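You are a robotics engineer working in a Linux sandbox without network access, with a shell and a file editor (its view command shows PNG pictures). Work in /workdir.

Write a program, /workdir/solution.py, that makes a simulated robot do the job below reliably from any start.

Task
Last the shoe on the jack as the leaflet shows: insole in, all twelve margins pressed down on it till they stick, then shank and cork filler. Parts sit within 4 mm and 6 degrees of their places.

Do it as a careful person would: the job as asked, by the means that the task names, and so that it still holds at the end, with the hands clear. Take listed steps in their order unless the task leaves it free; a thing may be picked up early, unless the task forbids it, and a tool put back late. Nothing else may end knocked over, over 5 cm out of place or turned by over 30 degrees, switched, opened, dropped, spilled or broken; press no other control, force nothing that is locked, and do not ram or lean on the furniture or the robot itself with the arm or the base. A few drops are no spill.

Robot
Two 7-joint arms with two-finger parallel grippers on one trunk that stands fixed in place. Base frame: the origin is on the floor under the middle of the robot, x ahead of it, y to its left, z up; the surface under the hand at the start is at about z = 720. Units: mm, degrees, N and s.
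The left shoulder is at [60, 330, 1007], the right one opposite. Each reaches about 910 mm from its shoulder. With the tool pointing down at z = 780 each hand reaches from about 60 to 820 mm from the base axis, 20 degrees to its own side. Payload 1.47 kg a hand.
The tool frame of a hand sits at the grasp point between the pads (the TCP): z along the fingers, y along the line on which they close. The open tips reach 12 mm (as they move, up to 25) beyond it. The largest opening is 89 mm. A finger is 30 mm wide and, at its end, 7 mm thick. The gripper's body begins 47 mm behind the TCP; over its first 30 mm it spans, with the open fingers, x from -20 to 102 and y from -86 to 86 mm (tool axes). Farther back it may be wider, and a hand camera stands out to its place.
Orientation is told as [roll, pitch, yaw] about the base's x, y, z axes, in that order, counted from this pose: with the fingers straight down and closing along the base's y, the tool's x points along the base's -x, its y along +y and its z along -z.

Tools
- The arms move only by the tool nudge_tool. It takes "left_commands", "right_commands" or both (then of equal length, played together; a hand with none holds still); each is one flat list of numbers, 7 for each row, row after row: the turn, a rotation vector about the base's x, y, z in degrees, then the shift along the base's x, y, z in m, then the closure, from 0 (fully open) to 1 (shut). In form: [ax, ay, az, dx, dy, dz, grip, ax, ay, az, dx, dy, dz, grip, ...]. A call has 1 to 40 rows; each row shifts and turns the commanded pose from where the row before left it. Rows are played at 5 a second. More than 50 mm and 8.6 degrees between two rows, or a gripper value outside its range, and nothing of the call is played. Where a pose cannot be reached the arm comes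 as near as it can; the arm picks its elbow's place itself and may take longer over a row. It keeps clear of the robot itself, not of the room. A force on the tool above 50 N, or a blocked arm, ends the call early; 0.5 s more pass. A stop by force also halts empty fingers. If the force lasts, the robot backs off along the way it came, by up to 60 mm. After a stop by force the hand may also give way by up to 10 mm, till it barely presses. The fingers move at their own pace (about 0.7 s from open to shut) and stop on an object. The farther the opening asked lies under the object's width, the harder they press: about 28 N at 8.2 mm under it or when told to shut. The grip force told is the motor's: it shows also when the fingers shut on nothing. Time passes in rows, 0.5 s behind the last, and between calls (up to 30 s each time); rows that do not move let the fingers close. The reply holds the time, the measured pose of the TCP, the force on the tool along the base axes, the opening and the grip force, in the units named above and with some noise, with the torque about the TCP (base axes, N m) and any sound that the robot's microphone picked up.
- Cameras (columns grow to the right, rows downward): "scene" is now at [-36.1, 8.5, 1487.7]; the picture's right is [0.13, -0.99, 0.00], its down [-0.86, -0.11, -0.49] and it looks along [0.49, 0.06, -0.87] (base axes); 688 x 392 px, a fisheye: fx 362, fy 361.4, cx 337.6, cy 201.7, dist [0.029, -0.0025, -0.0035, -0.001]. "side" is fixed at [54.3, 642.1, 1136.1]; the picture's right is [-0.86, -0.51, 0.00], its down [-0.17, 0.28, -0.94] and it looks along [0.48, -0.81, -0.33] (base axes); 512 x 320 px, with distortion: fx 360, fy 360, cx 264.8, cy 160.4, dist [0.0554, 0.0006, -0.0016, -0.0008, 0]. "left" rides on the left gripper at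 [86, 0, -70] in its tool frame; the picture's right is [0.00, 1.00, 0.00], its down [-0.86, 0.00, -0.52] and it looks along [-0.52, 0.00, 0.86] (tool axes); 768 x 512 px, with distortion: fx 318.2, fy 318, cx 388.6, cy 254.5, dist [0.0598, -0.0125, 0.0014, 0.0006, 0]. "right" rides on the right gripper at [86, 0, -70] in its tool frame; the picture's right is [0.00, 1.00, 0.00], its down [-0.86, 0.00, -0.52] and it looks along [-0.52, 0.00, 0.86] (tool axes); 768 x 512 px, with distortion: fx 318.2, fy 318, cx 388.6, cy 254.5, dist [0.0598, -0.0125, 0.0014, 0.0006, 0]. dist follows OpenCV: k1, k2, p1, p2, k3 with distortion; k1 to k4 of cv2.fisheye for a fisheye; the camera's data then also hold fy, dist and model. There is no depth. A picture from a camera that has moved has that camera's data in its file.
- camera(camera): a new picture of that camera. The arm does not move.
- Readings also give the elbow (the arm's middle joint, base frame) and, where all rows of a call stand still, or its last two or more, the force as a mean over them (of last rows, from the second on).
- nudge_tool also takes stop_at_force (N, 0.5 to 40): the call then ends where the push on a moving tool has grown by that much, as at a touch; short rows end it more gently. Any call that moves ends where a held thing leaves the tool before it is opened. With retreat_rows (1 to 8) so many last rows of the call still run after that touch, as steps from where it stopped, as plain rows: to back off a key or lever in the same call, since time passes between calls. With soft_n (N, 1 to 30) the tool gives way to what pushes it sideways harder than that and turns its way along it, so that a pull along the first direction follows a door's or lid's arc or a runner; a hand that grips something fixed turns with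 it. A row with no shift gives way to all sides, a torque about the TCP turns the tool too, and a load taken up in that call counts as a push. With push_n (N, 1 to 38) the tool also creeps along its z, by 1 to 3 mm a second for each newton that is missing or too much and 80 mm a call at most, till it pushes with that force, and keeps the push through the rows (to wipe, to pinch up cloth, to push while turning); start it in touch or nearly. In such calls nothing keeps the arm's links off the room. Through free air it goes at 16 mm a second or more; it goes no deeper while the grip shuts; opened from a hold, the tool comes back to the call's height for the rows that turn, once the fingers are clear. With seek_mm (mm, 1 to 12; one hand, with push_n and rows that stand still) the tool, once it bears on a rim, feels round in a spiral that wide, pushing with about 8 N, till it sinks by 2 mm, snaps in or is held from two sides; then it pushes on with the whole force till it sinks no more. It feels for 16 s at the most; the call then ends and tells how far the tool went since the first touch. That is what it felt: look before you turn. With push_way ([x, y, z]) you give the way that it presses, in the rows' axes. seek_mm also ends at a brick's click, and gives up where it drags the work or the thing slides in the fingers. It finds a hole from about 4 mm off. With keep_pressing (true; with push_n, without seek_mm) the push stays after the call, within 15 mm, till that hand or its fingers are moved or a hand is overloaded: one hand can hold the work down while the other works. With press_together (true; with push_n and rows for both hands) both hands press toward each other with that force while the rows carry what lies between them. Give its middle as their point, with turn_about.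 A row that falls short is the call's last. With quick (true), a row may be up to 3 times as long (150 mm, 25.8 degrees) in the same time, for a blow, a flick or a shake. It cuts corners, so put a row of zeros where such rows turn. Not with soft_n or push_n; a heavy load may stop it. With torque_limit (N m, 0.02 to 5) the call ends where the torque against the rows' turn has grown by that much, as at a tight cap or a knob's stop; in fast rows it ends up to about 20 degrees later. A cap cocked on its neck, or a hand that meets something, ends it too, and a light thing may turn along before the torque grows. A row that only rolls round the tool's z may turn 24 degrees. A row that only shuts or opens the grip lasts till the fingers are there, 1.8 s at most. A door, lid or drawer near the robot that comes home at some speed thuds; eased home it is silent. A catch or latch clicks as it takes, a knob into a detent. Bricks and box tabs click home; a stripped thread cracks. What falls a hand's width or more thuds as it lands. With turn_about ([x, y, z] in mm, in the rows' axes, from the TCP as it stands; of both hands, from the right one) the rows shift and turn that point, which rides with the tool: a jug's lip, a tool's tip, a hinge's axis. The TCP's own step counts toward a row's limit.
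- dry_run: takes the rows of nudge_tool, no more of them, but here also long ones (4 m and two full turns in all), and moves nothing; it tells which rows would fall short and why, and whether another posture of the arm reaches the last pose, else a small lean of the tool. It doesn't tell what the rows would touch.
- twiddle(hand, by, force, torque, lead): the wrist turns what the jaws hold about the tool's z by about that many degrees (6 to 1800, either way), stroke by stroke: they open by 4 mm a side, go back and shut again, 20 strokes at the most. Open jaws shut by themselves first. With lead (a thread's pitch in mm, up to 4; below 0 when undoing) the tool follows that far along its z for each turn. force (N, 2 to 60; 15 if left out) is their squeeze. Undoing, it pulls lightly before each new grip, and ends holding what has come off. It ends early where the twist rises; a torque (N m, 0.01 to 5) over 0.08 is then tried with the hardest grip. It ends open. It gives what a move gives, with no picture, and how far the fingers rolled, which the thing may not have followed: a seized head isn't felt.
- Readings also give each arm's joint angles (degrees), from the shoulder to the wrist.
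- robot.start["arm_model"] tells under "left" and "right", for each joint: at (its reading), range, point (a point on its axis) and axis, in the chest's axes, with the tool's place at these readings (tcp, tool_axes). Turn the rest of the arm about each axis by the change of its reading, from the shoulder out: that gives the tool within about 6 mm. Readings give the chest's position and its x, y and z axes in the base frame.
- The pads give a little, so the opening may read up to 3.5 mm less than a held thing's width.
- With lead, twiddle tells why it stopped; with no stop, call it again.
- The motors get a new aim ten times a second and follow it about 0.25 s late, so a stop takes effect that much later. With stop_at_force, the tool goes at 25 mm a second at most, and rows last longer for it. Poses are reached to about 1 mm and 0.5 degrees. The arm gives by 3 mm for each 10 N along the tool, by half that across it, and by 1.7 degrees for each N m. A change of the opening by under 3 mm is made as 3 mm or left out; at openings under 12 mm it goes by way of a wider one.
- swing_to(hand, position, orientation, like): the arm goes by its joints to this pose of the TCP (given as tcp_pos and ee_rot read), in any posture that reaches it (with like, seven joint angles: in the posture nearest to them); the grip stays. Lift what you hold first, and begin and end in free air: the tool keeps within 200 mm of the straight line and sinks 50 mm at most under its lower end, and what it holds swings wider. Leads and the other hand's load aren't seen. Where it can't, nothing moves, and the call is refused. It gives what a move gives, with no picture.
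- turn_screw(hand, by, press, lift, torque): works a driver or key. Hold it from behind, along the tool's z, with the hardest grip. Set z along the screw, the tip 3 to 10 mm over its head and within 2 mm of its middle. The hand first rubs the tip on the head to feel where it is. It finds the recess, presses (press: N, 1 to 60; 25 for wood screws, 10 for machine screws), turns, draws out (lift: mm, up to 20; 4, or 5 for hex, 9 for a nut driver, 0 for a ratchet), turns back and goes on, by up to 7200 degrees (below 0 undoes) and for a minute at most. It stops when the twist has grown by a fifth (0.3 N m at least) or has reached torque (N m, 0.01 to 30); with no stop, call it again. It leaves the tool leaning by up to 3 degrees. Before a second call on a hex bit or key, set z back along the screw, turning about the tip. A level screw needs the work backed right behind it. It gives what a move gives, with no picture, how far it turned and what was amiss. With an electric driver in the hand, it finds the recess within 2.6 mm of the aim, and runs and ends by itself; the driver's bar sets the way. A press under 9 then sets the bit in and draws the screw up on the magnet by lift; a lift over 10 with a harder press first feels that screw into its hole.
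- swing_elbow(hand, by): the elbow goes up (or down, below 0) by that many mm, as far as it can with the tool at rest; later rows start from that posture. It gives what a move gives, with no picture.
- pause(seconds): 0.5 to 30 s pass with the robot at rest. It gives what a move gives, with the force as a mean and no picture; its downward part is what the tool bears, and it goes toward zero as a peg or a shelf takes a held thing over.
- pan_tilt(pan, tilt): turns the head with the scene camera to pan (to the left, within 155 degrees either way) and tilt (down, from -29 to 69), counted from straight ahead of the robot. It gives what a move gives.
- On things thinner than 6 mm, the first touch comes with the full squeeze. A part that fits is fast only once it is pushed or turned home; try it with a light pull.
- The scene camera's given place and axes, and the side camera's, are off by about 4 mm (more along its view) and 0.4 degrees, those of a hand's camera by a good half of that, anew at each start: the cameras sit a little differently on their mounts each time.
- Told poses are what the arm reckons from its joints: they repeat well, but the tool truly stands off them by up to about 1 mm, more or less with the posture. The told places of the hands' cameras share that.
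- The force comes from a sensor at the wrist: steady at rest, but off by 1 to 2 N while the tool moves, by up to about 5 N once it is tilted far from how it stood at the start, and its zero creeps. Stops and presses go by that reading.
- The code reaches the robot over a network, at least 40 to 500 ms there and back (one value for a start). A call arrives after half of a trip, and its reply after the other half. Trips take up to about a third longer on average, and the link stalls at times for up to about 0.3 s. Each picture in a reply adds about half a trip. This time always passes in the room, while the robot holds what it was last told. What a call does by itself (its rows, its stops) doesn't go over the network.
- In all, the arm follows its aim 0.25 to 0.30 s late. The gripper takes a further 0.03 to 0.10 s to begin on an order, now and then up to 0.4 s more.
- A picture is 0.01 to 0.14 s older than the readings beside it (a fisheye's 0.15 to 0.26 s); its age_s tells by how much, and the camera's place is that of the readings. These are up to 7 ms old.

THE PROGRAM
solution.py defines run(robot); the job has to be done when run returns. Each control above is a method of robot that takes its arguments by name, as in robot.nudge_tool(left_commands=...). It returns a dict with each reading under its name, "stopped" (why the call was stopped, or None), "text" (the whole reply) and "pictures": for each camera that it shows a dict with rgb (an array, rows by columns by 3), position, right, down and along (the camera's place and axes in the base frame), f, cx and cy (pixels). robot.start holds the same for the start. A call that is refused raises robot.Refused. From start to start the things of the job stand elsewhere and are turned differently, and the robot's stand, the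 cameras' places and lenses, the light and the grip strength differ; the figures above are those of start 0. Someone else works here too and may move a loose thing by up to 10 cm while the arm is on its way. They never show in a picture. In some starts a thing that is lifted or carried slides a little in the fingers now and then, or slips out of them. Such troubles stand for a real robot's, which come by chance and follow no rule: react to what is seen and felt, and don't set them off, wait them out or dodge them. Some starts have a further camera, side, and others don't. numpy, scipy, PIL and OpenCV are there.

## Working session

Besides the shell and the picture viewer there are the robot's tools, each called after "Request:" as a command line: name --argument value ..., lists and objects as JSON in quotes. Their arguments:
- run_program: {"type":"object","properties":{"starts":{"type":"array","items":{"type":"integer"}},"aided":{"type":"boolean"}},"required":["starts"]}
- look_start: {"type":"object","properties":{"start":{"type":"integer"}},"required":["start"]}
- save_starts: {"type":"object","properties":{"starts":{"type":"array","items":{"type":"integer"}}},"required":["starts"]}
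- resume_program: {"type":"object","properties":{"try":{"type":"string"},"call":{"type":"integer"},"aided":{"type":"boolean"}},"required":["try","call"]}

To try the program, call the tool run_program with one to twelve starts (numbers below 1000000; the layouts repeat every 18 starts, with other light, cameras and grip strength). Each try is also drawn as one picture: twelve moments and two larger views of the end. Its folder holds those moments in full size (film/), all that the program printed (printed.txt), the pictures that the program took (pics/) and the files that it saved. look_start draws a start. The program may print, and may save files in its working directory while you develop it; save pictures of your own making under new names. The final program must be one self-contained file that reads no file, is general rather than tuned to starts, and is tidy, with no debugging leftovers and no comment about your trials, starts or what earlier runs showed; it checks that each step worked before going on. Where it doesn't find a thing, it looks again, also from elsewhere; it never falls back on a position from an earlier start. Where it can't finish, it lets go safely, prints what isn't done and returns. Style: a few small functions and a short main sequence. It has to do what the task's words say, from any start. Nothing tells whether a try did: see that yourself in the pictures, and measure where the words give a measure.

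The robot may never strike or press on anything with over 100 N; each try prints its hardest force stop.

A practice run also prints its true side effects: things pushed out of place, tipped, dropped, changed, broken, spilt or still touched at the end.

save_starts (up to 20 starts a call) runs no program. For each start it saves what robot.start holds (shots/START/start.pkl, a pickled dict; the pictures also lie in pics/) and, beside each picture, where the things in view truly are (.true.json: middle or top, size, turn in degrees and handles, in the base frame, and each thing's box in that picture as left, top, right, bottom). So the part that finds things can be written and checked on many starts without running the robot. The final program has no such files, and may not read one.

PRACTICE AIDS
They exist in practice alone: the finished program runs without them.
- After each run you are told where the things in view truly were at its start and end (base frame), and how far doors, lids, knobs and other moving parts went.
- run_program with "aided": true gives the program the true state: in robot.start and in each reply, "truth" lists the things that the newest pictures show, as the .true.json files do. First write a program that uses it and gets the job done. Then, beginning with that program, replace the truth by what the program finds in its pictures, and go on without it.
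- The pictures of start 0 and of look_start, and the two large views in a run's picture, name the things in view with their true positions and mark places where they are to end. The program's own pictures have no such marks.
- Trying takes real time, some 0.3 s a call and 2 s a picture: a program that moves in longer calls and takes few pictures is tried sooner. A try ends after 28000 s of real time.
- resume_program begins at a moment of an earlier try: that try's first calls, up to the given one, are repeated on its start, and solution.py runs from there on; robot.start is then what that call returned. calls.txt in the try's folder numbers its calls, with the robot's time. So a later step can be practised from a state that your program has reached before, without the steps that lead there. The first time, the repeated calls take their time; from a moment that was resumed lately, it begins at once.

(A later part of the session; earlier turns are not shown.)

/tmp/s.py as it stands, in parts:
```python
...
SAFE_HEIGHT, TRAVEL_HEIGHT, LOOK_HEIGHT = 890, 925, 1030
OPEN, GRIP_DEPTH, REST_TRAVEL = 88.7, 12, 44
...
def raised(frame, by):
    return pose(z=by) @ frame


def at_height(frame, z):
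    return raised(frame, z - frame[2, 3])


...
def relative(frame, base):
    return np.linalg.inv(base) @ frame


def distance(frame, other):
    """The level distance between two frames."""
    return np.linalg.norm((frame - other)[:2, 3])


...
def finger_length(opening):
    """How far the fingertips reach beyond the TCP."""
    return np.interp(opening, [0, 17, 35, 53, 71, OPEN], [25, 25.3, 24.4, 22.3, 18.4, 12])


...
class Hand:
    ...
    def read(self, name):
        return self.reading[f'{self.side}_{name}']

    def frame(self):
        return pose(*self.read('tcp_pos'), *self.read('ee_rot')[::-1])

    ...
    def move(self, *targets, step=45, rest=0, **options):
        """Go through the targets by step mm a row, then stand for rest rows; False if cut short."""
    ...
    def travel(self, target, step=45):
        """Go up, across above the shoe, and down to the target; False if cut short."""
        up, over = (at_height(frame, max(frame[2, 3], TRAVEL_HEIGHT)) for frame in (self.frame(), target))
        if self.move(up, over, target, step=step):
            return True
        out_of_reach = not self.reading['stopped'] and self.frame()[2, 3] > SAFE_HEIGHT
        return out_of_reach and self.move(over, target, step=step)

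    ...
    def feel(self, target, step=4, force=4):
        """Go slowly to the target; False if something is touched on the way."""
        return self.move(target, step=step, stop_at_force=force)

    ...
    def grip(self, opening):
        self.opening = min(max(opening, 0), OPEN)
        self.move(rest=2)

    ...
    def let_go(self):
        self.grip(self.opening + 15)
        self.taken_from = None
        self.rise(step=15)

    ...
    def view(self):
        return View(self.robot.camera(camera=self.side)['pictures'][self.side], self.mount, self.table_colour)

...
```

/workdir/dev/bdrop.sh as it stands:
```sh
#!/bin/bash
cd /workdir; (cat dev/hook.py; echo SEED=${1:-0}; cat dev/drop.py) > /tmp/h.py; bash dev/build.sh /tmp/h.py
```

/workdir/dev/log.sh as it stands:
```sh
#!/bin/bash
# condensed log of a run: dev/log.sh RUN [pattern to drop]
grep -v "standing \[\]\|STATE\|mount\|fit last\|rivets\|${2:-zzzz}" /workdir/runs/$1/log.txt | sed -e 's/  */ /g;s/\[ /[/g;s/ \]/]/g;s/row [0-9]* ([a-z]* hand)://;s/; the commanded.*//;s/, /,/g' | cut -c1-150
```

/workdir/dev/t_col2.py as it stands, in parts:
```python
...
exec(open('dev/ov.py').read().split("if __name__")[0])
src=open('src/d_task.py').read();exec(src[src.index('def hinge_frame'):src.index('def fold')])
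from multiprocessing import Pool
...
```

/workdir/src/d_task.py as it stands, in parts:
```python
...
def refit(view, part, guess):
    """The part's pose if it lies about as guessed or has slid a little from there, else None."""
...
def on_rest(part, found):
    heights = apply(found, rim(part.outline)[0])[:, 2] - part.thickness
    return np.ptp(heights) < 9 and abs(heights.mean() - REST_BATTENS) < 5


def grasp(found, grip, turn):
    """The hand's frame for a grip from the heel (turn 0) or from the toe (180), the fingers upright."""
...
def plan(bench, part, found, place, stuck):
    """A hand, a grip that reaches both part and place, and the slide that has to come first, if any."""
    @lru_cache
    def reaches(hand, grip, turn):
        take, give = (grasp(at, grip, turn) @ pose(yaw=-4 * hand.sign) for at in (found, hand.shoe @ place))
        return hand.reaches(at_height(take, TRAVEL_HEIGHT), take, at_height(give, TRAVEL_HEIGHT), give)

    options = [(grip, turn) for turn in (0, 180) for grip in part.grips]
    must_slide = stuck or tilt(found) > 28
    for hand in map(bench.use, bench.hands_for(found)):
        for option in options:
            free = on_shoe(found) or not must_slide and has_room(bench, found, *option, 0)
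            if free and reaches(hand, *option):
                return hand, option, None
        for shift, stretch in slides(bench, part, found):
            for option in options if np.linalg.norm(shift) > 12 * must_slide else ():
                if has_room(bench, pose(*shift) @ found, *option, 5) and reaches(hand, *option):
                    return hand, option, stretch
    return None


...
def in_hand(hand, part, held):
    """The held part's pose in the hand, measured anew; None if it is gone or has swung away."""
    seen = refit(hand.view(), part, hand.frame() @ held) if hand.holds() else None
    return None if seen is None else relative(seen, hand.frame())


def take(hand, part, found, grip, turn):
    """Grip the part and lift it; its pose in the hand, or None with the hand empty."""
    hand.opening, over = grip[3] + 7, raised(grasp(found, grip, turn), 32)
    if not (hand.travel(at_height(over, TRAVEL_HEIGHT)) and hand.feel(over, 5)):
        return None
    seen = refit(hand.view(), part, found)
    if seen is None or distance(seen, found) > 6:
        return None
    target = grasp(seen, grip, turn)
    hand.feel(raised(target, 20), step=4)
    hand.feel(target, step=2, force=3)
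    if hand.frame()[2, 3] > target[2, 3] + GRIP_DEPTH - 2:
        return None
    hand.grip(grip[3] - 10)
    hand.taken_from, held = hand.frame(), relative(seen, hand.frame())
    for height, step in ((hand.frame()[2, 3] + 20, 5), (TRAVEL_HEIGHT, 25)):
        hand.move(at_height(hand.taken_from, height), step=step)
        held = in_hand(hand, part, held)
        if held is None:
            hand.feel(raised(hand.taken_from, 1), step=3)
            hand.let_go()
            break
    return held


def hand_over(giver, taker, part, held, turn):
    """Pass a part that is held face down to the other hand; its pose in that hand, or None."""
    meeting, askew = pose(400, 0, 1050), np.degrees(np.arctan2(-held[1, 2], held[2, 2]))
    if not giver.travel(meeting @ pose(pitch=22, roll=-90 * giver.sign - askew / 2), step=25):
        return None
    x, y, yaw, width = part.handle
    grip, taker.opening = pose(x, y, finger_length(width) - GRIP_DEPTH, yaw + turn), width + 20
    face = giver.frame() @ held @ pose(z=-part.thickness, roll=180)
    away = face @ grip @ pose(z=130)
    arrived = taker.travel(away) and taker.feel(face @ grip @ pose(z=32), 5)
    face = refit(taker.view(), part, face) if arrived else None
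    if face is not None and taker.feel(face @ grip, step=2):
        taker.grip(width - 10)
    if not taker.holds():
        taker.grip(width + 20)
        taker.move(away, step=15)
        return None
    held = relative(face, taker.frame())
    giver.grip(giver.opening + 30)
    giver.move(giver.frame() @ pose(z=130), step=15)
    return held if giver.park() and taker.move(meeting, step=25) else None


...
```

Request:
run_program --starts '[12,4,7,11]' --aided true

```text
start 12: the program ran to its end; ended at 528 s after 341 calls; force stops 0; side effects: none; picture: runs/044_start12/film.png
truly, at the start (base frame, mm): riveted insole board middle [586.0, 17.0, 754.0], turned -38.0 degrees; wooden shank middle [361.0, -118.0, 752.0], turned -22.0 degrees; cork filler middle [497.0, -174.0, 752.0], turned -22.0 degrees; jack shoe inner heel corner margin middle [488.0, 15.0, 847.0], turned to 102.0 degrees (shut 0.0, open 102.0); jack shoe heel back margin middle [453.0, 6.0, 847.0], turned to 102.0 degrees (shut 0.0, open 102.0); jack shoe outer heel corner margin middle [445.0, -28.0, 847.0], turned to 102.0 degrees (shut 0.0, open 102.0); jack shoe inner quarter margin middle [522.0, -14.0, 847.0], turned to 102.0 degrees (shut 0.0, open 102.0); jack shoe outer quarter margin middle [472.0, -63.0, 846.0], turned to 102.0 degrees (shut 0.0, open 102.0); jack shoe inner waist margin middle [566.0, -61.0, 848.0], turned to 102.0 degrees (shut 0.0, open 102.0); jack shoe outer waist margin middle [515.0, -111.0, 847.0], turned to 102.0 degrees (shut 0.0, open 102.0); jack shoe inner ball margin middle [625.0, -99.0, 849.0], turned to 102.0 degrees (shut 0.0, open 102.0); insole rest middle [586.0, 18.0, 735.0], turned -38.0 degrees; jack shoe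 outer ball margin middle [559.0, -168.0, 848.0], turned to 102.0 degrees (shut 0.0, open 102.0); jack shoe outer toe margin middle [613.0, -201.0, 847.0], turned to 102.0 degrees (shut 0.0, open 102.0); filler rest middle [435.0, -148.0, 735.0], turned -22.0 degrees; jack shoe inner toe margin middle [664.0, -149.0, 847.0], turned to 102.0 degrees (shut 0.0, open 102.0)
truly, at the end (base frame, mm): riveted insole board middle [557.0, -98.0, 838.0], turned -45.0 degrees; wooden shank middle [530.0, -73.0, 839.0], turned -45.0 degrees; cork filler middle [608.0, -149.0, 839.0], turned -45.0 degrees; jack shoe outer ball margin middle [569.0, -158.0, 839.0], turned to 0.5 degrees (shut 0.0, open 102.0); jack shoe outer waist margin middle [525.0, -103.0, 839.0], turned to 0.5 degrees (shut 0.0, open 102.0); filler rest middle [427.0, -157.0, 735.0], turned -22.0 degrees; jack shoe outer toe margin middle [617.0, -189.0, 839.0], turned to 0.5 degrees (shut 0.0, open 102.0); jack shoe outer quarter margin middle [481.0, -55.0, 839.0], turned to 0.5 degrees (shut 0.0, open 102.0); jack shoe outer heel corner margin middle [458.0, -24.0, 839.0], turned to 0.5 degrees (shut 0.0, open 102.0); jack shoe inner waist margin middle [557.0, -72.0, 839.0], turned to 0.5 degrees (shut 0.0, open 102.0); jack shoe toe tip margin middle [653.0, -189.0, 839.0], turned to 0.5 degrees (shut 0.0, open 102.0); jack shoe heel back margin middle [463.0, -3.0, 839.0], turned to 0.5 degrees (shut 0.0, open 102.0); jack shoe inner ball margin middle [617.0, -112.0, 839.0], turned to 0.5 degrees (shut 0.0, open 102.0); jack shoe inner quarter margin middle [512.0, -22.0, 839.0], turned to 0.5 degrees (shut 0.0, open 102.0); jack shoe inner toe margin middle [652.0, -154.0, 839.0], turned to 0.5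 degrees (shut 0.0, open 102.0); jack shoe inner heel corner margin middle [483.0, 2.0, 839.0], turned to 0.5 degrees (shut 0.0, open 102.0)
truly, parts that move: jack shoe inner heel corner margin turns from 0 (shut) to 102 (open) degrees: 102 at the start, -0 to 105.5 on the way, 0.5 at the end; jack shoe heel back margin turns from 0 (shut) to 102 (open) degrees: 102 at the start, -0 to 102 on the way, 0.5 at the end; jack shoe outer heel corner margin turns from 0 (shut) to 102 (open) degrees: 102 at the start, -0 to 102 on the way, 0.5 at the end; jack shoe inner quarter margin turns from 0 (shut) to 102 (open) degrees: 102 at the start, -0 to 105.5 on the way, 0.5 at the end; jack shoe outer quarter margin turns from 0 (shut) to 102 (open) degrees: 102 at the start, -0 to 107.5 on the way, 0.5 at the end; jack shoe inner waist margin turns from 0 (shut) to 102 (open) degrees: 102 at the start, -0 to 105 on the way, 0.5 at the end; jack shoe outer waist margin turns from 0 (shut) to 102 (open) degrees: 102 at the start, -0 to 102 on the way, 0.5 at the end; jack shoe inner ball margin turns from 0 (shut) to 102 (open) degrees: 102 at the start, -0 to 102.7 on the way, 0.5 at the end
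[]

start 4: the program ran to its end; ended at 560 s after 332 calls; force stops 0; side effects: none; picture: runs/044_start4/film.png
truly, at the start (base frame, mm): riveted insole board middle [496.0, 140.0, 754.0], turned 27.0 degrees; wooden shank middle [529.0, -76.0, 752.0], turned -21.0 degrees; cork filler middle [666.0, -129.0, 752.0], turned -21.0 degrees; jack shoe inner heel corner margin middle [434.0, 56.0, 847.0], turned to 102.0 degrees (shut 0.0, open 102.0); jack shoe heel back margin middle [416.0, 25.0, 847.0], turned to 102.0 degrees (shut 0.0, open 102.0); jack shoe inner quarter margin middle [479.0, 59.0, 847.0], turned to 102.0 degrees (shut 0.0, open 102.0); jack shoe outer heel corner margin middle [434.0, -5.0, 847.0], turned to 102.0 degrees (shut 0.0, open 102.0); jack shoe outer quarter margin middle [478.0, -11.0, 846.0], turned to 102.0 degrees (shut 0.0, open 102.0); jack shoe inner waist margin middle [543.0, 57.0, 848.0], turned to 102.0 degrees (shut 0.0, open 102.0); jack shoe outer waist margin middle [543.0, -15.0, 847.0], turned to 102.0 degrees (shut 0.0, open 102.0); jack shoe inner ball margin middle [612.0, 72.0, 849.0], turned to 102.0 degrees (shut 0.0, open 102.0); jack shoe outer ball margin middle [614.0, -24.0, 848.0], turned to 102.0 degrees (shut 0.0, open 102.0); insole rest middle [496.0, 141.0, 735.0], turned 27.0 degrees; jack shoe inner toe margin middle [675.0, 64.0, 847.0], turned to 102.0 degrees (shut 0.0, open 102.0); jack shoe outer toe margin middle [675.0, -9.0, 847.0], turned to 102.0 degrees (shut 0.0, open 102.0); jack shoe toe tip margin middle [708.0, 28.0, 846.0], turned to 102.0 degrees (shut 0.0, open 102.0)
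truly, at the end (base frame, mm): riveted insole board middle [562.0, 25.0, 838.0], turned 0.0 degrees; wooden shank middle [525.0, 23.0, 839.0], turned 0.0 degrees; cork filler middle [634.0, 26.0, 840.0], turned 1.0 degrees; jack shoe inner heel corner margin middle [441.0, 43.0, 839.0], turned to 0.5 degrees (shut 0.0, open 102.0); jack shoe inner quarter margin middle [478.0, 46.0, 839.0], turned to 0.5 degrees (shut 0.0, open 102.0); jack shoe heel back margin middle [430.0, 25.0, 839.0], turned to 0.5 degrees (shut 0.0, open 102.0); jack shoe outer heel corner margin middle [441.0, 7.0, 839.0], turned to 0.5 degrees (shut 0.0, open 102.0); insole rest middle [496.0, 141.0, 735.0], turned 27.0 degrees; jack shoe inner waist margin middle [544.0, 43.0, 839.0], turned to 0.5 degrees (shut 0.0, open 102.0); jack shoe outer quarter margin middle [479.0, 1.0, 839.0], turned to 0.5 degrees (shut 0.0, open 102.0)
truly, parts that move: jack shoe inner heel corner margin turns from 0 (shut) to 102 (open) degrees: 102 at the start, -0 to 102 on the way, 0.5 at the end; jack shoe heel back margin turns from 0 (shut) to 102 (open) degrees: 102 at the start, -0 to 102 on the way, 0.5 at the end; jack shoe inner quarter margin turns from 0 (shut) to 102 (open) degrees: 102 at the start, -0 to 102 on the way, 0.5 at the end; jack shoe outer heel corner margin turns from 0 (shut) to 102 (open) degrees: 102 at the start, -0 to 102 on the way, 0.5 at the end; jack shoe outer quarter margin turns from 0 (shut) to 102 (open) degrees: 102 at the start, -0 to 102 on the way, 0.5 at the end; jack shoe inner waist margin turns from 0 (shut) to 102 (open) degrees: 102 at the start, -0 to 117.8 on the way, 0.5 at the end; jack shoe outer waist margin turns from 0 (shut) to 102 (open) degrees: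 102 at the start, -0 to 118.4 on the way, 0.5 at the end; jack shoe inner ball margin turns from 0 (shut) to 102 (open) degrees: 102 at the start, -0 to 102 on the way, 0.5 at the end
[]

start 7: the program ran to its end; ended at 540 s after 337 calls; force stops 0; side effects: none; picture: runs/044_start7/film.png
truly, at the start (base frame, mm): riveted insole board middle [731.0, 107.0, 754.0], turned -30.0 degrees; wooden shank middle [475.0, -101.0, 752.0], turned -16.0 degrees; cork filler middle [616.0, -143.0, 752.0], turned -16.0 degrees; jack shoe heel back margin middle [524.0, 77.0, 847.0], turned to 102.0 degrees (shut 0.0, open 102.0); jack shoe outer heel corner margin middle [515.0, 43.0, 847.0], turned to 102.0 degrees (shut 0.0, open 102.0); jack shoe inner heel corner margin middle [558.0, 86.0, 847.0], turned to 102.0 degrees (shut 0.0, open 102.0); jack shoe outer ball margin middle [629.0, -98.0, 848.0], turned to 102.0 degrees (shut 0.0, open 102.0); jack shoe outer waist margin middle [585.0, -41.0, 847.0], turned to 102.0 degrees (shut 0.0, open 102.0); jack shoe outer quarter margin middle [543.0, 7.0, 846.0], turned to 102.0 degrees (shut 0.0, open 102.0); jack shoe inner quarter margin middle [593.0, 57.0, 847.0], turned to 102.0 degrees (shut 0.0, open 102.0); jack shoe outer toe margin middle [684.0, -130.0, 847.0], turned to 102.0 degrees (shut 0.0, open 102.0); filler rest middle [552.0, -124.0, 735.0], turned -16.0 degrees; jack shoe toe tip margin middle [732.0, -128.0, 846.0], turned to 102.0 degrees (shut 0.0, open 102.0); jack shoe inner waist margin middle [637.0, 10.0, 848.0], turned to 102.0 degrees (shut 0.0, open 102.0); jack shoe inner ball margin middle [696.0, -29.0, 849.0], turned to 102.0 degrees (shut 0.0, open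 102.0); jack shoe inner toe margin middle [735.0, -79.0, 847.0], turned to 102.0 degrees (shut 0.0, open 102.0)
truly, at the end (base frame, mm): riveted insole board middle [628.0, -27.0, 838.0], turned -45.0 degrees; wooden shank middle [601.0, -2.0, 839.0], turned -45.0 degrees; cork filler middle [678.0, -77.0, 839.0], turned -46.0 degrees; jack shoe heel back margin middle [534.0, 67.0, 839.0], turned to 0.5 degrees (shut 0.0, open 102.0); jack shoe inner heel corner margin middle [554.0, 72.0, 839.0], turned to 0.5 degrees (shut 0.0, open 102.0); jack shoe outer heel corner margin middle [528.0, 46.0, 839.0], turned to 0.5 degrees (shut 0.0, open 102.0); filler rest middle [536.0, -140.0, 735.0], turned -15.0 degrees
truly, parts that move: jack shoe heel back margin turns from 0 (shut) to 102 (open) degrees: 102 at the start, -0 to 102 on the way, 0.5 at the end; jack shoe outer heel corner margin turns from 0 (shut) to 102 (open) degrees: 102 at the start, -0 to 102 on the way, 0.5 at the end; jack shoe inner heel corner margin turns from 0 (shut) to 102 (open) degrees: 102 at the start, -0 to 102 on the way, 0.5 at the end; jack shoe outer ball margin turns from 0 (shut) to 102 (open) degrees: 102 at the start, -0 to 102 on the way, 0.5 at the end; jack shoe outer waist margin turns from 0 (shut) to 102 (open) degrees: 102 at the start, -0 to 117.6 on the way, 0.5 at the end; jack shoe outer quarter margin turns from 0 (shut) to 102 (open) degrees: 102 at the start, -0 to 102 on the way, 0.5 at the end; jack shoe inner quarter margin turns from 0 (shut) to 102 (open) degrees: 102 at the start, -0 to 102 on the way, 0.5 at the end; jack shoe outer toe margin turns from 0 (shut) to 102 (open) degrees: 102 at the start, -0 to 102 on the way, 0.5 at the end
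[]

start 11: the program ran to its end; ended at 1090 s after 573 calls; force stops 2, the hardest at 50 N; side effects: none; picture: runs/044_start11/film.png
truly, at the start (base frame, mm): riveted insole board middle [348.0, 202.0, 754.0], turned -26.0 degrees; wooden shank middle [333.0, -71.0, 752.0], turned -31.0 degrees; cork filler middle [459.0, -147.0, 752.0], turned -31.0 degrees; jack shoe inner waist margin middle [393.0, 58.0, 848.0], turned to 102.0 degrees (shut 0.0, open 102.0); jack shoe inner quarter margin middle [329.0, 59.0, 847.0], turned to 102.0 degrees (shut 0.0, open 102.0); jack shoe outer ball margin middle [464.0, -24.0, 848.0], turned to 102.0 degrees (shut 0.0, open 102.0); jack shoe outer waist margin middle [393.0, -15.0, 847.0], turned to 102.0 degrees (shut 0.0, open 102.0); jack shoe inner ball margin middle [462.0, 72.0, 849.0], turned to 102.0 degrees (shut 0.0, open 102.0); jack shoe inner heel corner margin middle [284.0, 56.0, 847.0], turned to 102.0 degrees (shut 0.0, open 102.0); jack shoe outer quarter margin middle [328.0, -11.0, 846.0], turned to 102.0 degrees (shut 0.0, open 102.0); jack shoe heel back margin middle [266.0, 25.0, 847.0], turned to 102.0 degrees (shut 0.0, open 102.0); jack shoe outer toe margin middle [525.0, -8.0, 847.0], turned to 102.0 degrees (shut 0.0, open 102.0); jack shoe outer heel corner margin middle [284.0, -5.0, 847.0], turned to 102.0 degrees (shut 0.0, open 102.0); jack shoe inner toe margin middle [525.0, 64.0, 847.0], turned to 102.0 degrees (shut 0.0, open 102.0); filler rest middle [402.0, -112.0, 735.0], turned -31.0 degrees; jack shoe toe tip margin middle [558.0, 28.0, 846.0], turned to 102.0 degrees (shut 0.0, open 102.0)
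truly, at the end (base frame, mm): riveted insole board middle [413.0, 25.0, 838.0], turned 0.0 degrees; wooden shank middle [377.0, 23.0, 839.0], turned 0.0 degrees; cork filler middle [486.0, 24.0, 839.0], turned -2.0 degrees; insole rest middle [350.0, 242.0, 735.0], turned -31.0 degrees; jack shoe inner quarter margin middle [328.0, 46.0, 839.0], turned to 0.5 degrees (shut 0.0, open 102.0); jack shoe inner heel corner margin middle [291.0, 43.0, 839.0], turned to 0.5 degrees (shut 0.0, open 102.0); jack shoe inner waist margin middle [394.0, 43.0, 839.0], turned to 0.5 degrees (shut 0.0, open 102.0); filler rest middle [405.0, -149.0, 735.0], turned -31.0 degrees; jack shoe inner ball margin middle [465.0, 57.0, 839.0], turned to 0.5 degrees (shut 0.0, open 102.0); jack shoe heel back margin middle [280.0, 25.0, 839.0], turned to 0.5 degrees (shut 0.0, open 102.0); jack shoe outer heel corner margin middle [291.0, 7.0, 839.0], turned to 0.5 degrees (shut 0.0, open 102.0); jack shoe outer quarter margin middle [329.0, 2.0, 839.0], turned to 0.6 degrees (shut 0.0, open 102.0); jack shoe outer waist margin middle [394.0, -2.0, 839.0], turned to 0.5 degrees (shut 0.0, open 102.0); jack shoe inner toe margin middle [520.0, 52.0, 839.0], turned to 0.5 degrees (shut 0.0, open 102.0); jack shoe outer ball margin middle [464.0, -9.0, 839.0], turned to 0.5 degrees (shut 0.0, open 102.0); lasted black shoe middle [515.0, 640.0, 786.0], turned -90.0 degrees
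truly, parts that move: jack shoe inner waist margin turns from 0 (shut) to 102 (open) degrees: 102 at the start, -0 to 102 on the way, 0.5 at the end; jack shoe inner quarter margin turns from 0 (shut) to 102 (open) degrees: 102 at the start, -0 to 105.9 on the way, 0.5 at the end; jack shoe outer ball margin turns from 0 (shut) to 102 (open) degrees: 102 at the start, -0 to 102 on the way, 0.5 at the end; jack shoe outer waist margin turns from 0 (shut) to 102 (open) degrees: 102 at the start, -0 to 102 on the way, 0.5 at the end; jack shoe inner ball margin turns from 0 (shut) to 102 (open) degrees: 102 at the start, -0 to 102 on the way, 0.5 at the end; jack shoe inner heel corner margin turns from 0 (shut) to 102 (open) degrees: 102 at the start, -0 to 102 on the way, 0.5 at the end; jack shoe outer quarter margin turns from 0 (shut) to 102 (open) degrees: 102 at the start, -0 to 102.2 on the way, 0.6 at the end; jack shoe heel back margin turns from 0 (shut) to 102 (open) degrees: 102 at the start, -0 to 102 on the way, 0.5 at the end
[]
```

```bash
cd /workdir; grep -h "END" runs/044_*/log.txt; bash dev/log.sh 044_start11 "fit " | cut -c1-135 | head -150
```

```text
END t1088 r(0.6,0.0 z838 y0 t0) w(1.6,0.4 z839 y0 t0) c(0.8,-0.7 z839 y-2 t0) up []
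END t527 r(0.8,-0.2 z838 y0 t0) w(1.0,0.8 z839 y0 t0) c(0.1,0.1 z839 y0 t0) up []
END t557 r(-0.4,0.2 z838 y0 t0) w(-0.4,0.6 z839 y0 t0) c(-1.2,1.5 z840 y1 t4) up []
END t538 r(0.8,0.3 z838 y0 t0) w(1.0,1.3 z839 y0 t180) c(-1.3,0.6 z839 y-1 t0) up []
34 recognise insole up [347.8 202.2 753. -26.5 -0.3 0.3] shares 0.97 0.46 2 true [348.0,202.0,754.0] yaw -26.0 tilt 0
35 plan left -26 0 shift None at [-65.3 177.2 -26.3] clear 83.5 
45 took insole w 55.5 [25.6 5.8 -10.9 3. -0.4 -0.3]
50 DROP insole at [-47.4 129. 83.2]
56 recognise insole DOWN [343. 107.8 732.8 -20.6 -2.9 -6.1] shares 0.39 0.97 2 true [344.0,107.0,728.0] yaw -20.0 tilt 172
57 plan left -110 0 shift None at [-69.8 82.8 -20.5] clear 41.5 
 62 t 88.5 left [240.3,146.8,739.4] [0.0,-0.1,-19.0] F [0.1,0.1,1.1] w 67.7  touch 
 63 t 89.7 left [240.5,147.4,741.2] [0.0,0.1,-18.9] F [-0.1,-0.1,0.0] w 60.4  the force on the tool passed its limit at 50 N (the readi
 69 t 109.4 left [241.0,147.5,766.0] [-0.4,-0.1,-19.2] F [0.1,-0.3,0.1] w 50.4  the held thing left the tool
71 took insole w 65.6 None
77 recognise insole DOWN [343.4 111.9 732.7 -21.7 -2.7 -6.8] shares 0.36 0.96 2 true [344.0,112.0,728.0] yaw -21.0 tilt 172
78 plan left -110 0 shift None at [-69.5 86.9 -21.5] clear 46.4 
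 83 t 134.3 left [241.4,152.9,739.2] [-0.1,0.0,-20.1] F [-0.3,-0.4,1.1] w 67.7  touch 
 90 t 155.3 left [242.1,152.4,765.1] [-0.4,-0.2,-20.1] F [0.0,-0.1,0.1] w 50.4  the held thing left the tool
92 took insole w 65.6 None
98 recognise insole DOWN [344. 113.5 731.7 -23. -3.2 -6.3] shares 0.40 0.95 2 true [345.0,113.0,728.0] yaw -23.0 tilt 173
100 plan NONE [-68.8 88.5 -102.3 -22.8 -3.2 -6.3]
 104 t 183.2 left [347.9,201.9,766.1] [-0.1,-0.1,-20.3] F [0.1,0.0,0.5] w 0.0  touch 
 105 t 186.0 left [347.9,201.9,766.1] [-0.1,0.0,-20.3] F [-2.9,1.4,8.0] w 0.0 
 106 t 190.1 left [349.7,243.7,766.2] [0.0,-0.1,-20.2] F [0.0,-2.1,7.3] w 0.0 
107 rub [347.8 202.2 765. -20. 0. 0.] 8 [0.1 44. 0. 0. 0. 0.]
113 recognise insole DOWN [344.1 113.6 732.2 -23.1 -2.9 -6.4] shares 0.37 1.00 2 true [345.0,113.0,728.0] yaw -23.0 tilt 173
114 plan left -110 0 shift [-10. 10.] at [-68.8 88.6 -22.9] clear 49.4 stuck
 118 t 212.8 left [309.9,127.3,755.3] [0.0,0.2,-19.9] F [-0.4,-0.4,0.7] w 0.0  touch 
 119 t 215.6 left [310.1,127.1,754.9] [0.0,0.1,-19.8] F [-1.2,0.3,3.2] w 0.0 
 120 t 217.8 left [299.7,137.2,754.0] [-0.1,0.1,-19.8] F [0.5,-1.3,2.3] w 0.0 
121 rub [310.1 128. 755.4 -20. 0. 0.] 3 [-10. 10. 0. 0. 0. 0.]
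127 recognise insole DOWN [338.2 119.1 731.1 -23. -3.1 -6.1] shares 0.36 1.00 2 true [339.0,119.0,728.0] yaw -23.0 tilt 173
128 plan left -110 0 shift None at [-74.6 94.1 -22.8] clear 56.0 
 133 t 240.3 left [237.4,162.6,739.2] [0.0,0.0,-21.2] F [0.0,0.5,2.0] w 68.0  touch 
142 took insole w 65.6 None
148 recognise insole DOWN [339.2 119.5 732.3 -23. -2.6 -6.3] shares 0.35 1.00 2 true [340.0,119.0,728.0] yaw -23.0 tilt 173
149 plan left -110 0 shift None at [-73.6 94.5 -22.8] clear 56.2 
 154 t 287.9 left [238.4,162.1,739.2] [-0.1,0.1,-21.3] F [-0.2,-0.1,0.9] w 68.0  touch 
163 took insole w 66.0 None
169 recognise insole DOWN [340.5 119.3 731.6 -22.9 -2.9 -6.] shares 0.39 1.00 2 true [341.0,119.0,728.0] yaw -23.0 tilt 173
170 plan left -110 0 shift [-10. 10.] at [-72.4 94.3 -22.7] clear 55.6 stuck
 174 t 336.7 left [306.2,133.2,754.8] [0.1,-0.2,-20.1] F [-0.1,-0.6,0.8] w 0.0  touch 
 175 t 339.5 left [306.4,133.1,754.4] [0.0,-0.2,-20.1] F [-0.9,0.1,3.3] w 0.0 
 176 t 341.7 left [296.6,143.1,753.8] [0.0,-0.2,-20.1] F [-0.1,-1.2,2.3] w 0.0 
177 rub [306.4 133.6 754.7 -20. 0. 0.] 3 [-10. 10. 0. 0. 0. 0.]
183 recognise insole DOWN [334.7 124.9 730.5 -22.8 -3.1 -5.7] shares 0.36 1.00 2 true [335.0,125.0,727.0] yaw -23.0 tilt 173
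184 plan left -110 0 shift None at [-78.2 99.9 -22.6] clear 62.3 
 189 t 364.8 left [234.2,167.3,739.2] [0.0,-0.1,-21.3] F [0.0,-0.7,0.5] w 68.0  touch 
 190 t 366.0 left [233.6,167.8,741.2] [0.0,0.0,-21.3] F [-0.2,-0.3,0.6] w 60.4  the force on the tool passed its limit at 50 N (the rea
 196 t 385.6 left [234.7,168.2,762.8] [-0.5,-0.1,-21.6] F [0.1,-0.7,-0.1] w 48.8  the held thing left the tool
198 took insole w 65.6 None
204 recognise insole DOWN [334. 128.2 731.4 -24.4 -2.6 -5.6] shares 0.36 1.00 2 true [334.0,128.0,727.0] yaw -24.0 tilt 174
205 plan left -26 0 shift None at [-78.9 103.1 -24.2] clear 13.0 
 210 t 410.8 left [311.6,143.1,740.3] [0.0,0.1,-20.6] F [0.0,-0.6,0.2] w 62.8  touch 
 216 t 421.4 left [312.6,142.8,921.2] [0.0,0.1,-20.6] F [-0.3,-0.4,-0.2] w 56.0  touch 
218 took insole w 61.6 None
224 recognise insole DOWN [309.5 121.9 730.8 -20.8 -3.3 -6.] shares 0.31 1.00 2 true [310.0,122.0,727.0] yaw -21.0 tilt 173
225 plan left -26 0 shift [-10. 10.] at [-103.4 96.8 -20.6] clear 13.6 stuck
 229 t 445.2 left [274.3,134.6,754.8] [-0.1,-0.2,-19.9] F [0.0,-0.7,0.8] w 0.0  touch 
 230 t 447.9 left [274.3,134.9,754.4] [-0.2,-0.3,-19.9] F [-0.2,-0.8,3.3] w 0.0 
 231 t 450.1 left [264.2,145.0,753.5] [-0.2,-0.3,-19.8] F [0.6,-1.5,2.7] w 0.0 
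232 rub [274.9 135. 753.7 -20. 0. 0.] 3 [-10. 10. 0. 0. 0. 0.]
238 recognise insole DOWN [303.7 127.2 731.3 -21. -2.6 -6.4] shares 0.35 1.00 2 true [304.0,127.0,727.0] yaw -21.0 tilt 173
239 plan left -26 0 shift None at [-109.2 102.1 -20.8] clear 21.6 
 244 t 473.6 left [279.7,139.9,740.3] [0.1,-0.1,-17.3] F [0.1,-0.2,1.0] w 62.8  touch 
249 took insole w 56.0 [25.9 -4.7 -15.8 -3.1 5.3 -7.9]
260 handed insole w 60.4 [68.8 3.8 -8.8 2.7 -0.1 0.2]
 266 t 525.6 right [345.3,24.2,874.7] [0.4,0.1,-2.8] F [0.2,0.0,0.5] w 60.4  touch 
268 put insole True place [414.2 24.3 837.4 -0.2 -0. 0.]
271 settle insole True
364 recognise shank up [333.9 -71.6 754.5 -30.8 0.1 -6.5] shares 0.93 0.00 1 true [333.0,-71.0,752.0] yaw -31.0 tilt 0
365 plan right 0 0 shift [-0. -10.] at [-78.3 -96.6 -30.6] clear 2.0 
 369 t 703.8 right [403.1,-112.2,766.4] [-0.2,-0.2,-30.7] F [0.7,-0.1,0.2] w 0.0  touch 
 370 t 706.6 right [403.0,-112.4,766.3] [0.2,0.0,-30.7] F [-2.8,-2.7,10.1] w 0.0 
 371 t 708.6 right [403.8,-119.8,766.3] [0.5,-0.1,-30.7] F [-0.4,2.2,7.7] w 0.0 
372 rub [402.6 -112.6 765. -30.8 0. 0.] 8 [-0. -10. -0. 0. 0. 0.]
378 recognise shank up [334.3 -79. 755.1 -30.5 0. -7.2] shares 0.95 0.00 1 true [334.0,-79.0,752.0] yaw -31.0 tilt 0
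379 plan right 0 0 shift None at [-77.9 -104. -30.3] clear 9.4 
 384 t 730.0 right [335.1,-78.2,767.4] [-0.3,0.1,-30.4] F [0.3,-0.4,0.3] w 22.4  touch 
389 took shank w 15.9 [-1. 0.3 -14. 0.1 -0.3 -2.3]
 391 t 740.5 right [347.0,-48.9,919.4] [0.8,0.1,-22.1] F [0.6,-0.2,0.2] w 27.6 ['heard: thud']
394 DROP shank at [-66.7 -72.5 71.6]
400 recognise shank up [347.3 -41.9 733.5 -23.2 7.9 8.2] shares 0.88 0.00 9 true [347.0,-41.0,730.0] yaw -23.0 tilt 17
402 plan NONE [-65. -66.9 -100.5 -23. 7.9 8.2]
 406 t 769.9 right [402.5,-120.5,766.4] [0.4,-0.1,-30.7] F [0.8,-0.3,0.4] w 0.0  touch 
 407 t 772.6 right [402.5,-120.5,766.3] [0.3,-0.1,-30.7] F [-1.9,-2.1,8.0] w 0.0 
 408 t 776.2 right [404.5,-150.0,766.4] [0.9,0.0,-30.4] F [-0.8,4.0,8.1] w 0.0 
409 rub [402.6 -120.6 765. -30.8 0. 0.] 8 [-0.1 -34. -0. 0. 0. 0.]
415 recognise shank up [348. -41.2 730.8 -23. 7.3 10.7] shares 1.00 0.00 1 true [347.0,-41.0,730.0] yaw -23.0 tilt 17
416 plan right 0 0 shift [35. -35.] at [-64.3 -66.1 -22.8] clear -23.6 
 420 t 798.7 right [347.8,-47.3,756.5] [30.1,-0.1,0.0] F [0.5,-0.7,0.8] w 0.0  touch 
 421 t 801.4 right [348.2,-47.8,756.0] [30.2,-0.1,0.0] F [0.0,-1.2,3.6] w 0.0 
 422 t 806.0 right [383.9,-83.1,743.9] [30.1,-0.1,-0.1] F [0.4,1.4,2.2] w 0.0 
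423 rub [348. -47.6 756. -0.2 -0. 30.] 3 [34.9 -35.1 -0. 0. 0. 0.]
429 recognise shank up [347.9 -42.5 730.8 -21.7 6.7 10.3] shares 1.00 0.00 1 true [347.0,-42.0,730.0] yaw -22.0 tilt 17
430 plan right 0 0 shift [40. -35.] at [-64.5 -67.4 -21.5] clear -22.5 
 434 t 828.9 right [348.2,-48.7,755.8] [30.1,0.1,-0.3] F [0.4,-0.3,0.2] w 0.0  touch 
 435 t 831.7 right [348.3,-48.8,755.6] [30.1,0.1,-0.2] F [0.1,-0.9,3.4] w 0.0 
 436 t 836.4 right [386.9,-83.8,743.2] [30.2,0.0,-0.1] F [-1.8,0.5,4.4] w 0.0 
437 rub [347.8 -48.9 756. -0.2 -0. 30.] 3 [39.9 -35.1 -0. 0. 0. 0.]
443 recognise shank up [348.1 -43. 732. -20.9 7.1 10.2] shares 1.00 0.00 1 true [348.0,-42.0,730.0] yaw -21.0 tilt 17
444 plan right 0 0 shift [40. -35.] at [-64.2 -68. -20.7] clear -21.7 
 448 t 861.0 right [336.7,-45.1,758.2] [28.4,10.1,-18.2] F [0.7,-0.6,0.5] w 0.0  touch 
 449 t 863.8 right [336.9,-44.8,758.1] [28.4,10.0,-18.2] F [0.1,-0.8,3.3] w 0.0 
 450 t 868.5 right [375.9,-80.6,745.7] [28.5,10.0,-18.0] F [-0.4,1.0,3.1] w 0.0 
451 rub [336.7 -45.2 759.6 -18.3 10.2 28.4] 3 [39.9 -35.1 -0. 0. 0. 0.]
457 recognise shank up [349. -43.4 731.9 -19.4 6.8 10.3] shares 1.00 0.00 1 true [348.0,-43.0,730.0] yaw -19.0 tilt 18
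458 plan right 0 0 shift [40. -35.] at [-63.4 -68.4 -19.3] clear -21.1 
 462 t 893.2 right [337.8,-46.2,757.5] [28.7,9.5,-17.0] F [0.8,-0.4,0.4] w 0.0  touch 
 463 t 896.0 right [337.7,-46.2,757.3] [28.7,9.4,-16.9] F [0.3,-0.9,3.1] w 0.0 
 464 t 900.8 right [377.1,-83.0,745.9] [28.7,9.5,-17.0] F [0.7,-0.5,-0.1] w 0.0 
465 rub [337.3 -46. 759.3 -17. 9.5 28.6] 3 [39.9 -35.1 -0. 0. 0. 0.]
471 recognise shank up [348.6 -45.7 724.4 -15.1 0.7 -4.9] shares 1.00 0.00 1 true [348.0,-45.0,722.0] yaw -15.0 tilt 0
472 plan right 0 0 shift [45. -35.] at [-63.7 -70.6 -15.] clear -21.9 
 476 t 925.9 right [336.1,-49.3,749.2] [29.0,7.3,-13.2] F [0.8,-0.1,0.5] w 0.0  touch 
 477 t 928.6 right [336.1,-49.3,749.0] [29.0,7.2,-13.1] F [0.1,-0.7,3.0] w 0.0 
 478 t 933.8 right [380.5,-85.8,749.0] [29.0,7.2,-13.2] F [0.5,-0.8,2.8] w 0.0 
479 rub [336.5 -49.1 751.2 -13.2 7.4 29.2] 3 [44.9 -35.1 -0. 0. 0. 0.]
485 recognise shank up [387.1 -75.1 723.2 -15.1 -0.1 -10.3] shares 0.97 0.00 1 true [386.0,-75.0,722.0] yaw -15.0 tilt 0
486 plan right 0 0 shift None at [-25.2 -100. -14.9] clear 5.8 
 491 t 956.8 right [386.8,-75.5,745.5] [-0.3,0.2,-15.1] F [0.8,-0.4,-0.3] w 22.8  touch 
496 took shank w 15.9 [-0.8 -0.1 -21.6 0. -1. -3.1]
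 502 t 977.5 right [377.5,21.9,864.9] [2.5,0.3,-0.5] F [1.0,-0.6,0.1] w 15.9  touch 
504 put shank True place [375.6 22.3 841.4 -0.3 -0. 0.]
 507 t 989.2 right [375.4,22.3,865.3] [0.2,0.2,-0.4] F [0.8,-0.5,0.2] w 0.0  touch 
 508 t 992.0 right [375.6,22.6,865.3] [-0.2,-0.1,-0.4] F [-0.3,-0.8,2.8] w 0.0 
509 rub [375.6 22.3 866.4 -0.5 0. 0.] 4 None
512 settle shank True
521 recognise cork filler up [463.3 -184.9 754.1 -30.9 0.7 -1.3] shares 1.00 0.78 2 true [462.0,-185.0,752.0] yaw -31.0 tilt 0
522 plan right -7 0 shift None at [51.4 -209.5 -30.7] clear 93.9 
532 took cork filler w 47.2 [7.4 -0.4 -12.2 -2.7 -1.5 0.8]
537 DROP cork filler at [49.8 -208.7 70.5]
543 recognise cork filler up [459.4 -184.3 754.5 -30.6 0.7 -1.8] shares 1.00 0.76 2 true [458.0,-184.0,752.0] yaw -31.0 tilt 0
544 plan right -7 0 shift None at [47.5 -208.9 -30.4] clear 92.8 
 549 t 1051.2 right [453.1,-179.8,770.4] [-0.1,0.0,-28.4] F [0.6,-0.4,-0.7] w 54.0  touch 
554 took cork filler w 47.2 [8. -1.1 -17.6 -3.5 -1.1 1.6]
 560 t 1068.0 right [479.1,26.3,864.2] [-1.7,1.1,3.4] F [0.6,-0.2,0.3] w 47.2  touch 
562 put cork filler True place [486.3 24.4 841.4 -0.2 -0. 0.]
 565 t 1079.1 right [486.5,24.3,865.2] [-0.1,-0.2,3.5] F [0.8,-0.1,-0.2] w 0.0  touch 
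 566 t 1081.8 right [486.7,24.4,865.2] [-0.1,-0.1,3.5] F [-1.3,-2.0,5.0] w 0.0 
567 rub [486.3 24.4 866.4 3.4 0. 0.] 4 None
570 settle cork filler True
END t1088 r(0.6,0.0 z838 y0 t0) w(1.6,0.4 z839 y0 t0) c(0.8,-0.7 z839 y-2 t0) up []
```

```bash
cd /workdir; python3 - <<'EOF'
p='src/d_task.py';s=open(p).read()
old=s[s.index('def take('):s.index('def hand_over(')]
new='''def reach_down(hand, target, width):
    """Lower the open fingers beside a part of that width; False if they don't get below its top."""
    hand.feel(raised(target, 20), step=4)
    if hand.feel(target, step=2, force=3):
        return True
    deep_enough = hand.frame()[2, 3] < target[2, 3] + GRIP_DEPTH - 2
    hand.move(raised(hand.frame(), finger_length(width) - finger_length(hand.opening)))
    return deep_enough


def take(hand, part, found, grip, turn):
    """Grip the part and lift it; its pose in the hand, or None with the hand empty."""
    hand.opening, over = grip[3] + 7, raised(grasp(found, grip, turn), 32)
    if not (hand.travel(at_height(over, TRAVEL_HEIGHT)) and hand.feel(over, 5)):
        return None
    seen = refit(hand.view(), part, found)
    if seen is None or distance(seen, found) > 6 or not reach_down(hand, grasp(seen, grip, turn), grip[3]):
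        return None
    hand.grip(grip[3] - 10)
    hand.taken_from, held = hand.frame(), relative(seen, hand.frame())
    for height, step in ((hand.frame()[2, 3] + 20, 5), (TRAVEL_HEIGHT, 25)):
        hand.move(at_height(hand.taken_from, height), step=step)
        held = in_hand(hand, part, held)
        if held is None:
            hand.feel(raised(hand.taken_from, 1), step=3)
            hand.let_go()
            break
    return held


'''
s=s.replace(old,new)
old2='''    options = [(grip, turn) for turn in (0, 180) for grip in part.grips]
'''
new2='''    grips = part.grips[:1] if stuck and not on_rest(part, found) else part.grips
    options = [(grip, turn) for turn in (0, 180) for grip in grips]
'''
assert old2 in s
open(p,'w').write(s.replace(old2,new2))
EOF
bash dev/bdrop.sh 3
```

```text
(no output)
```

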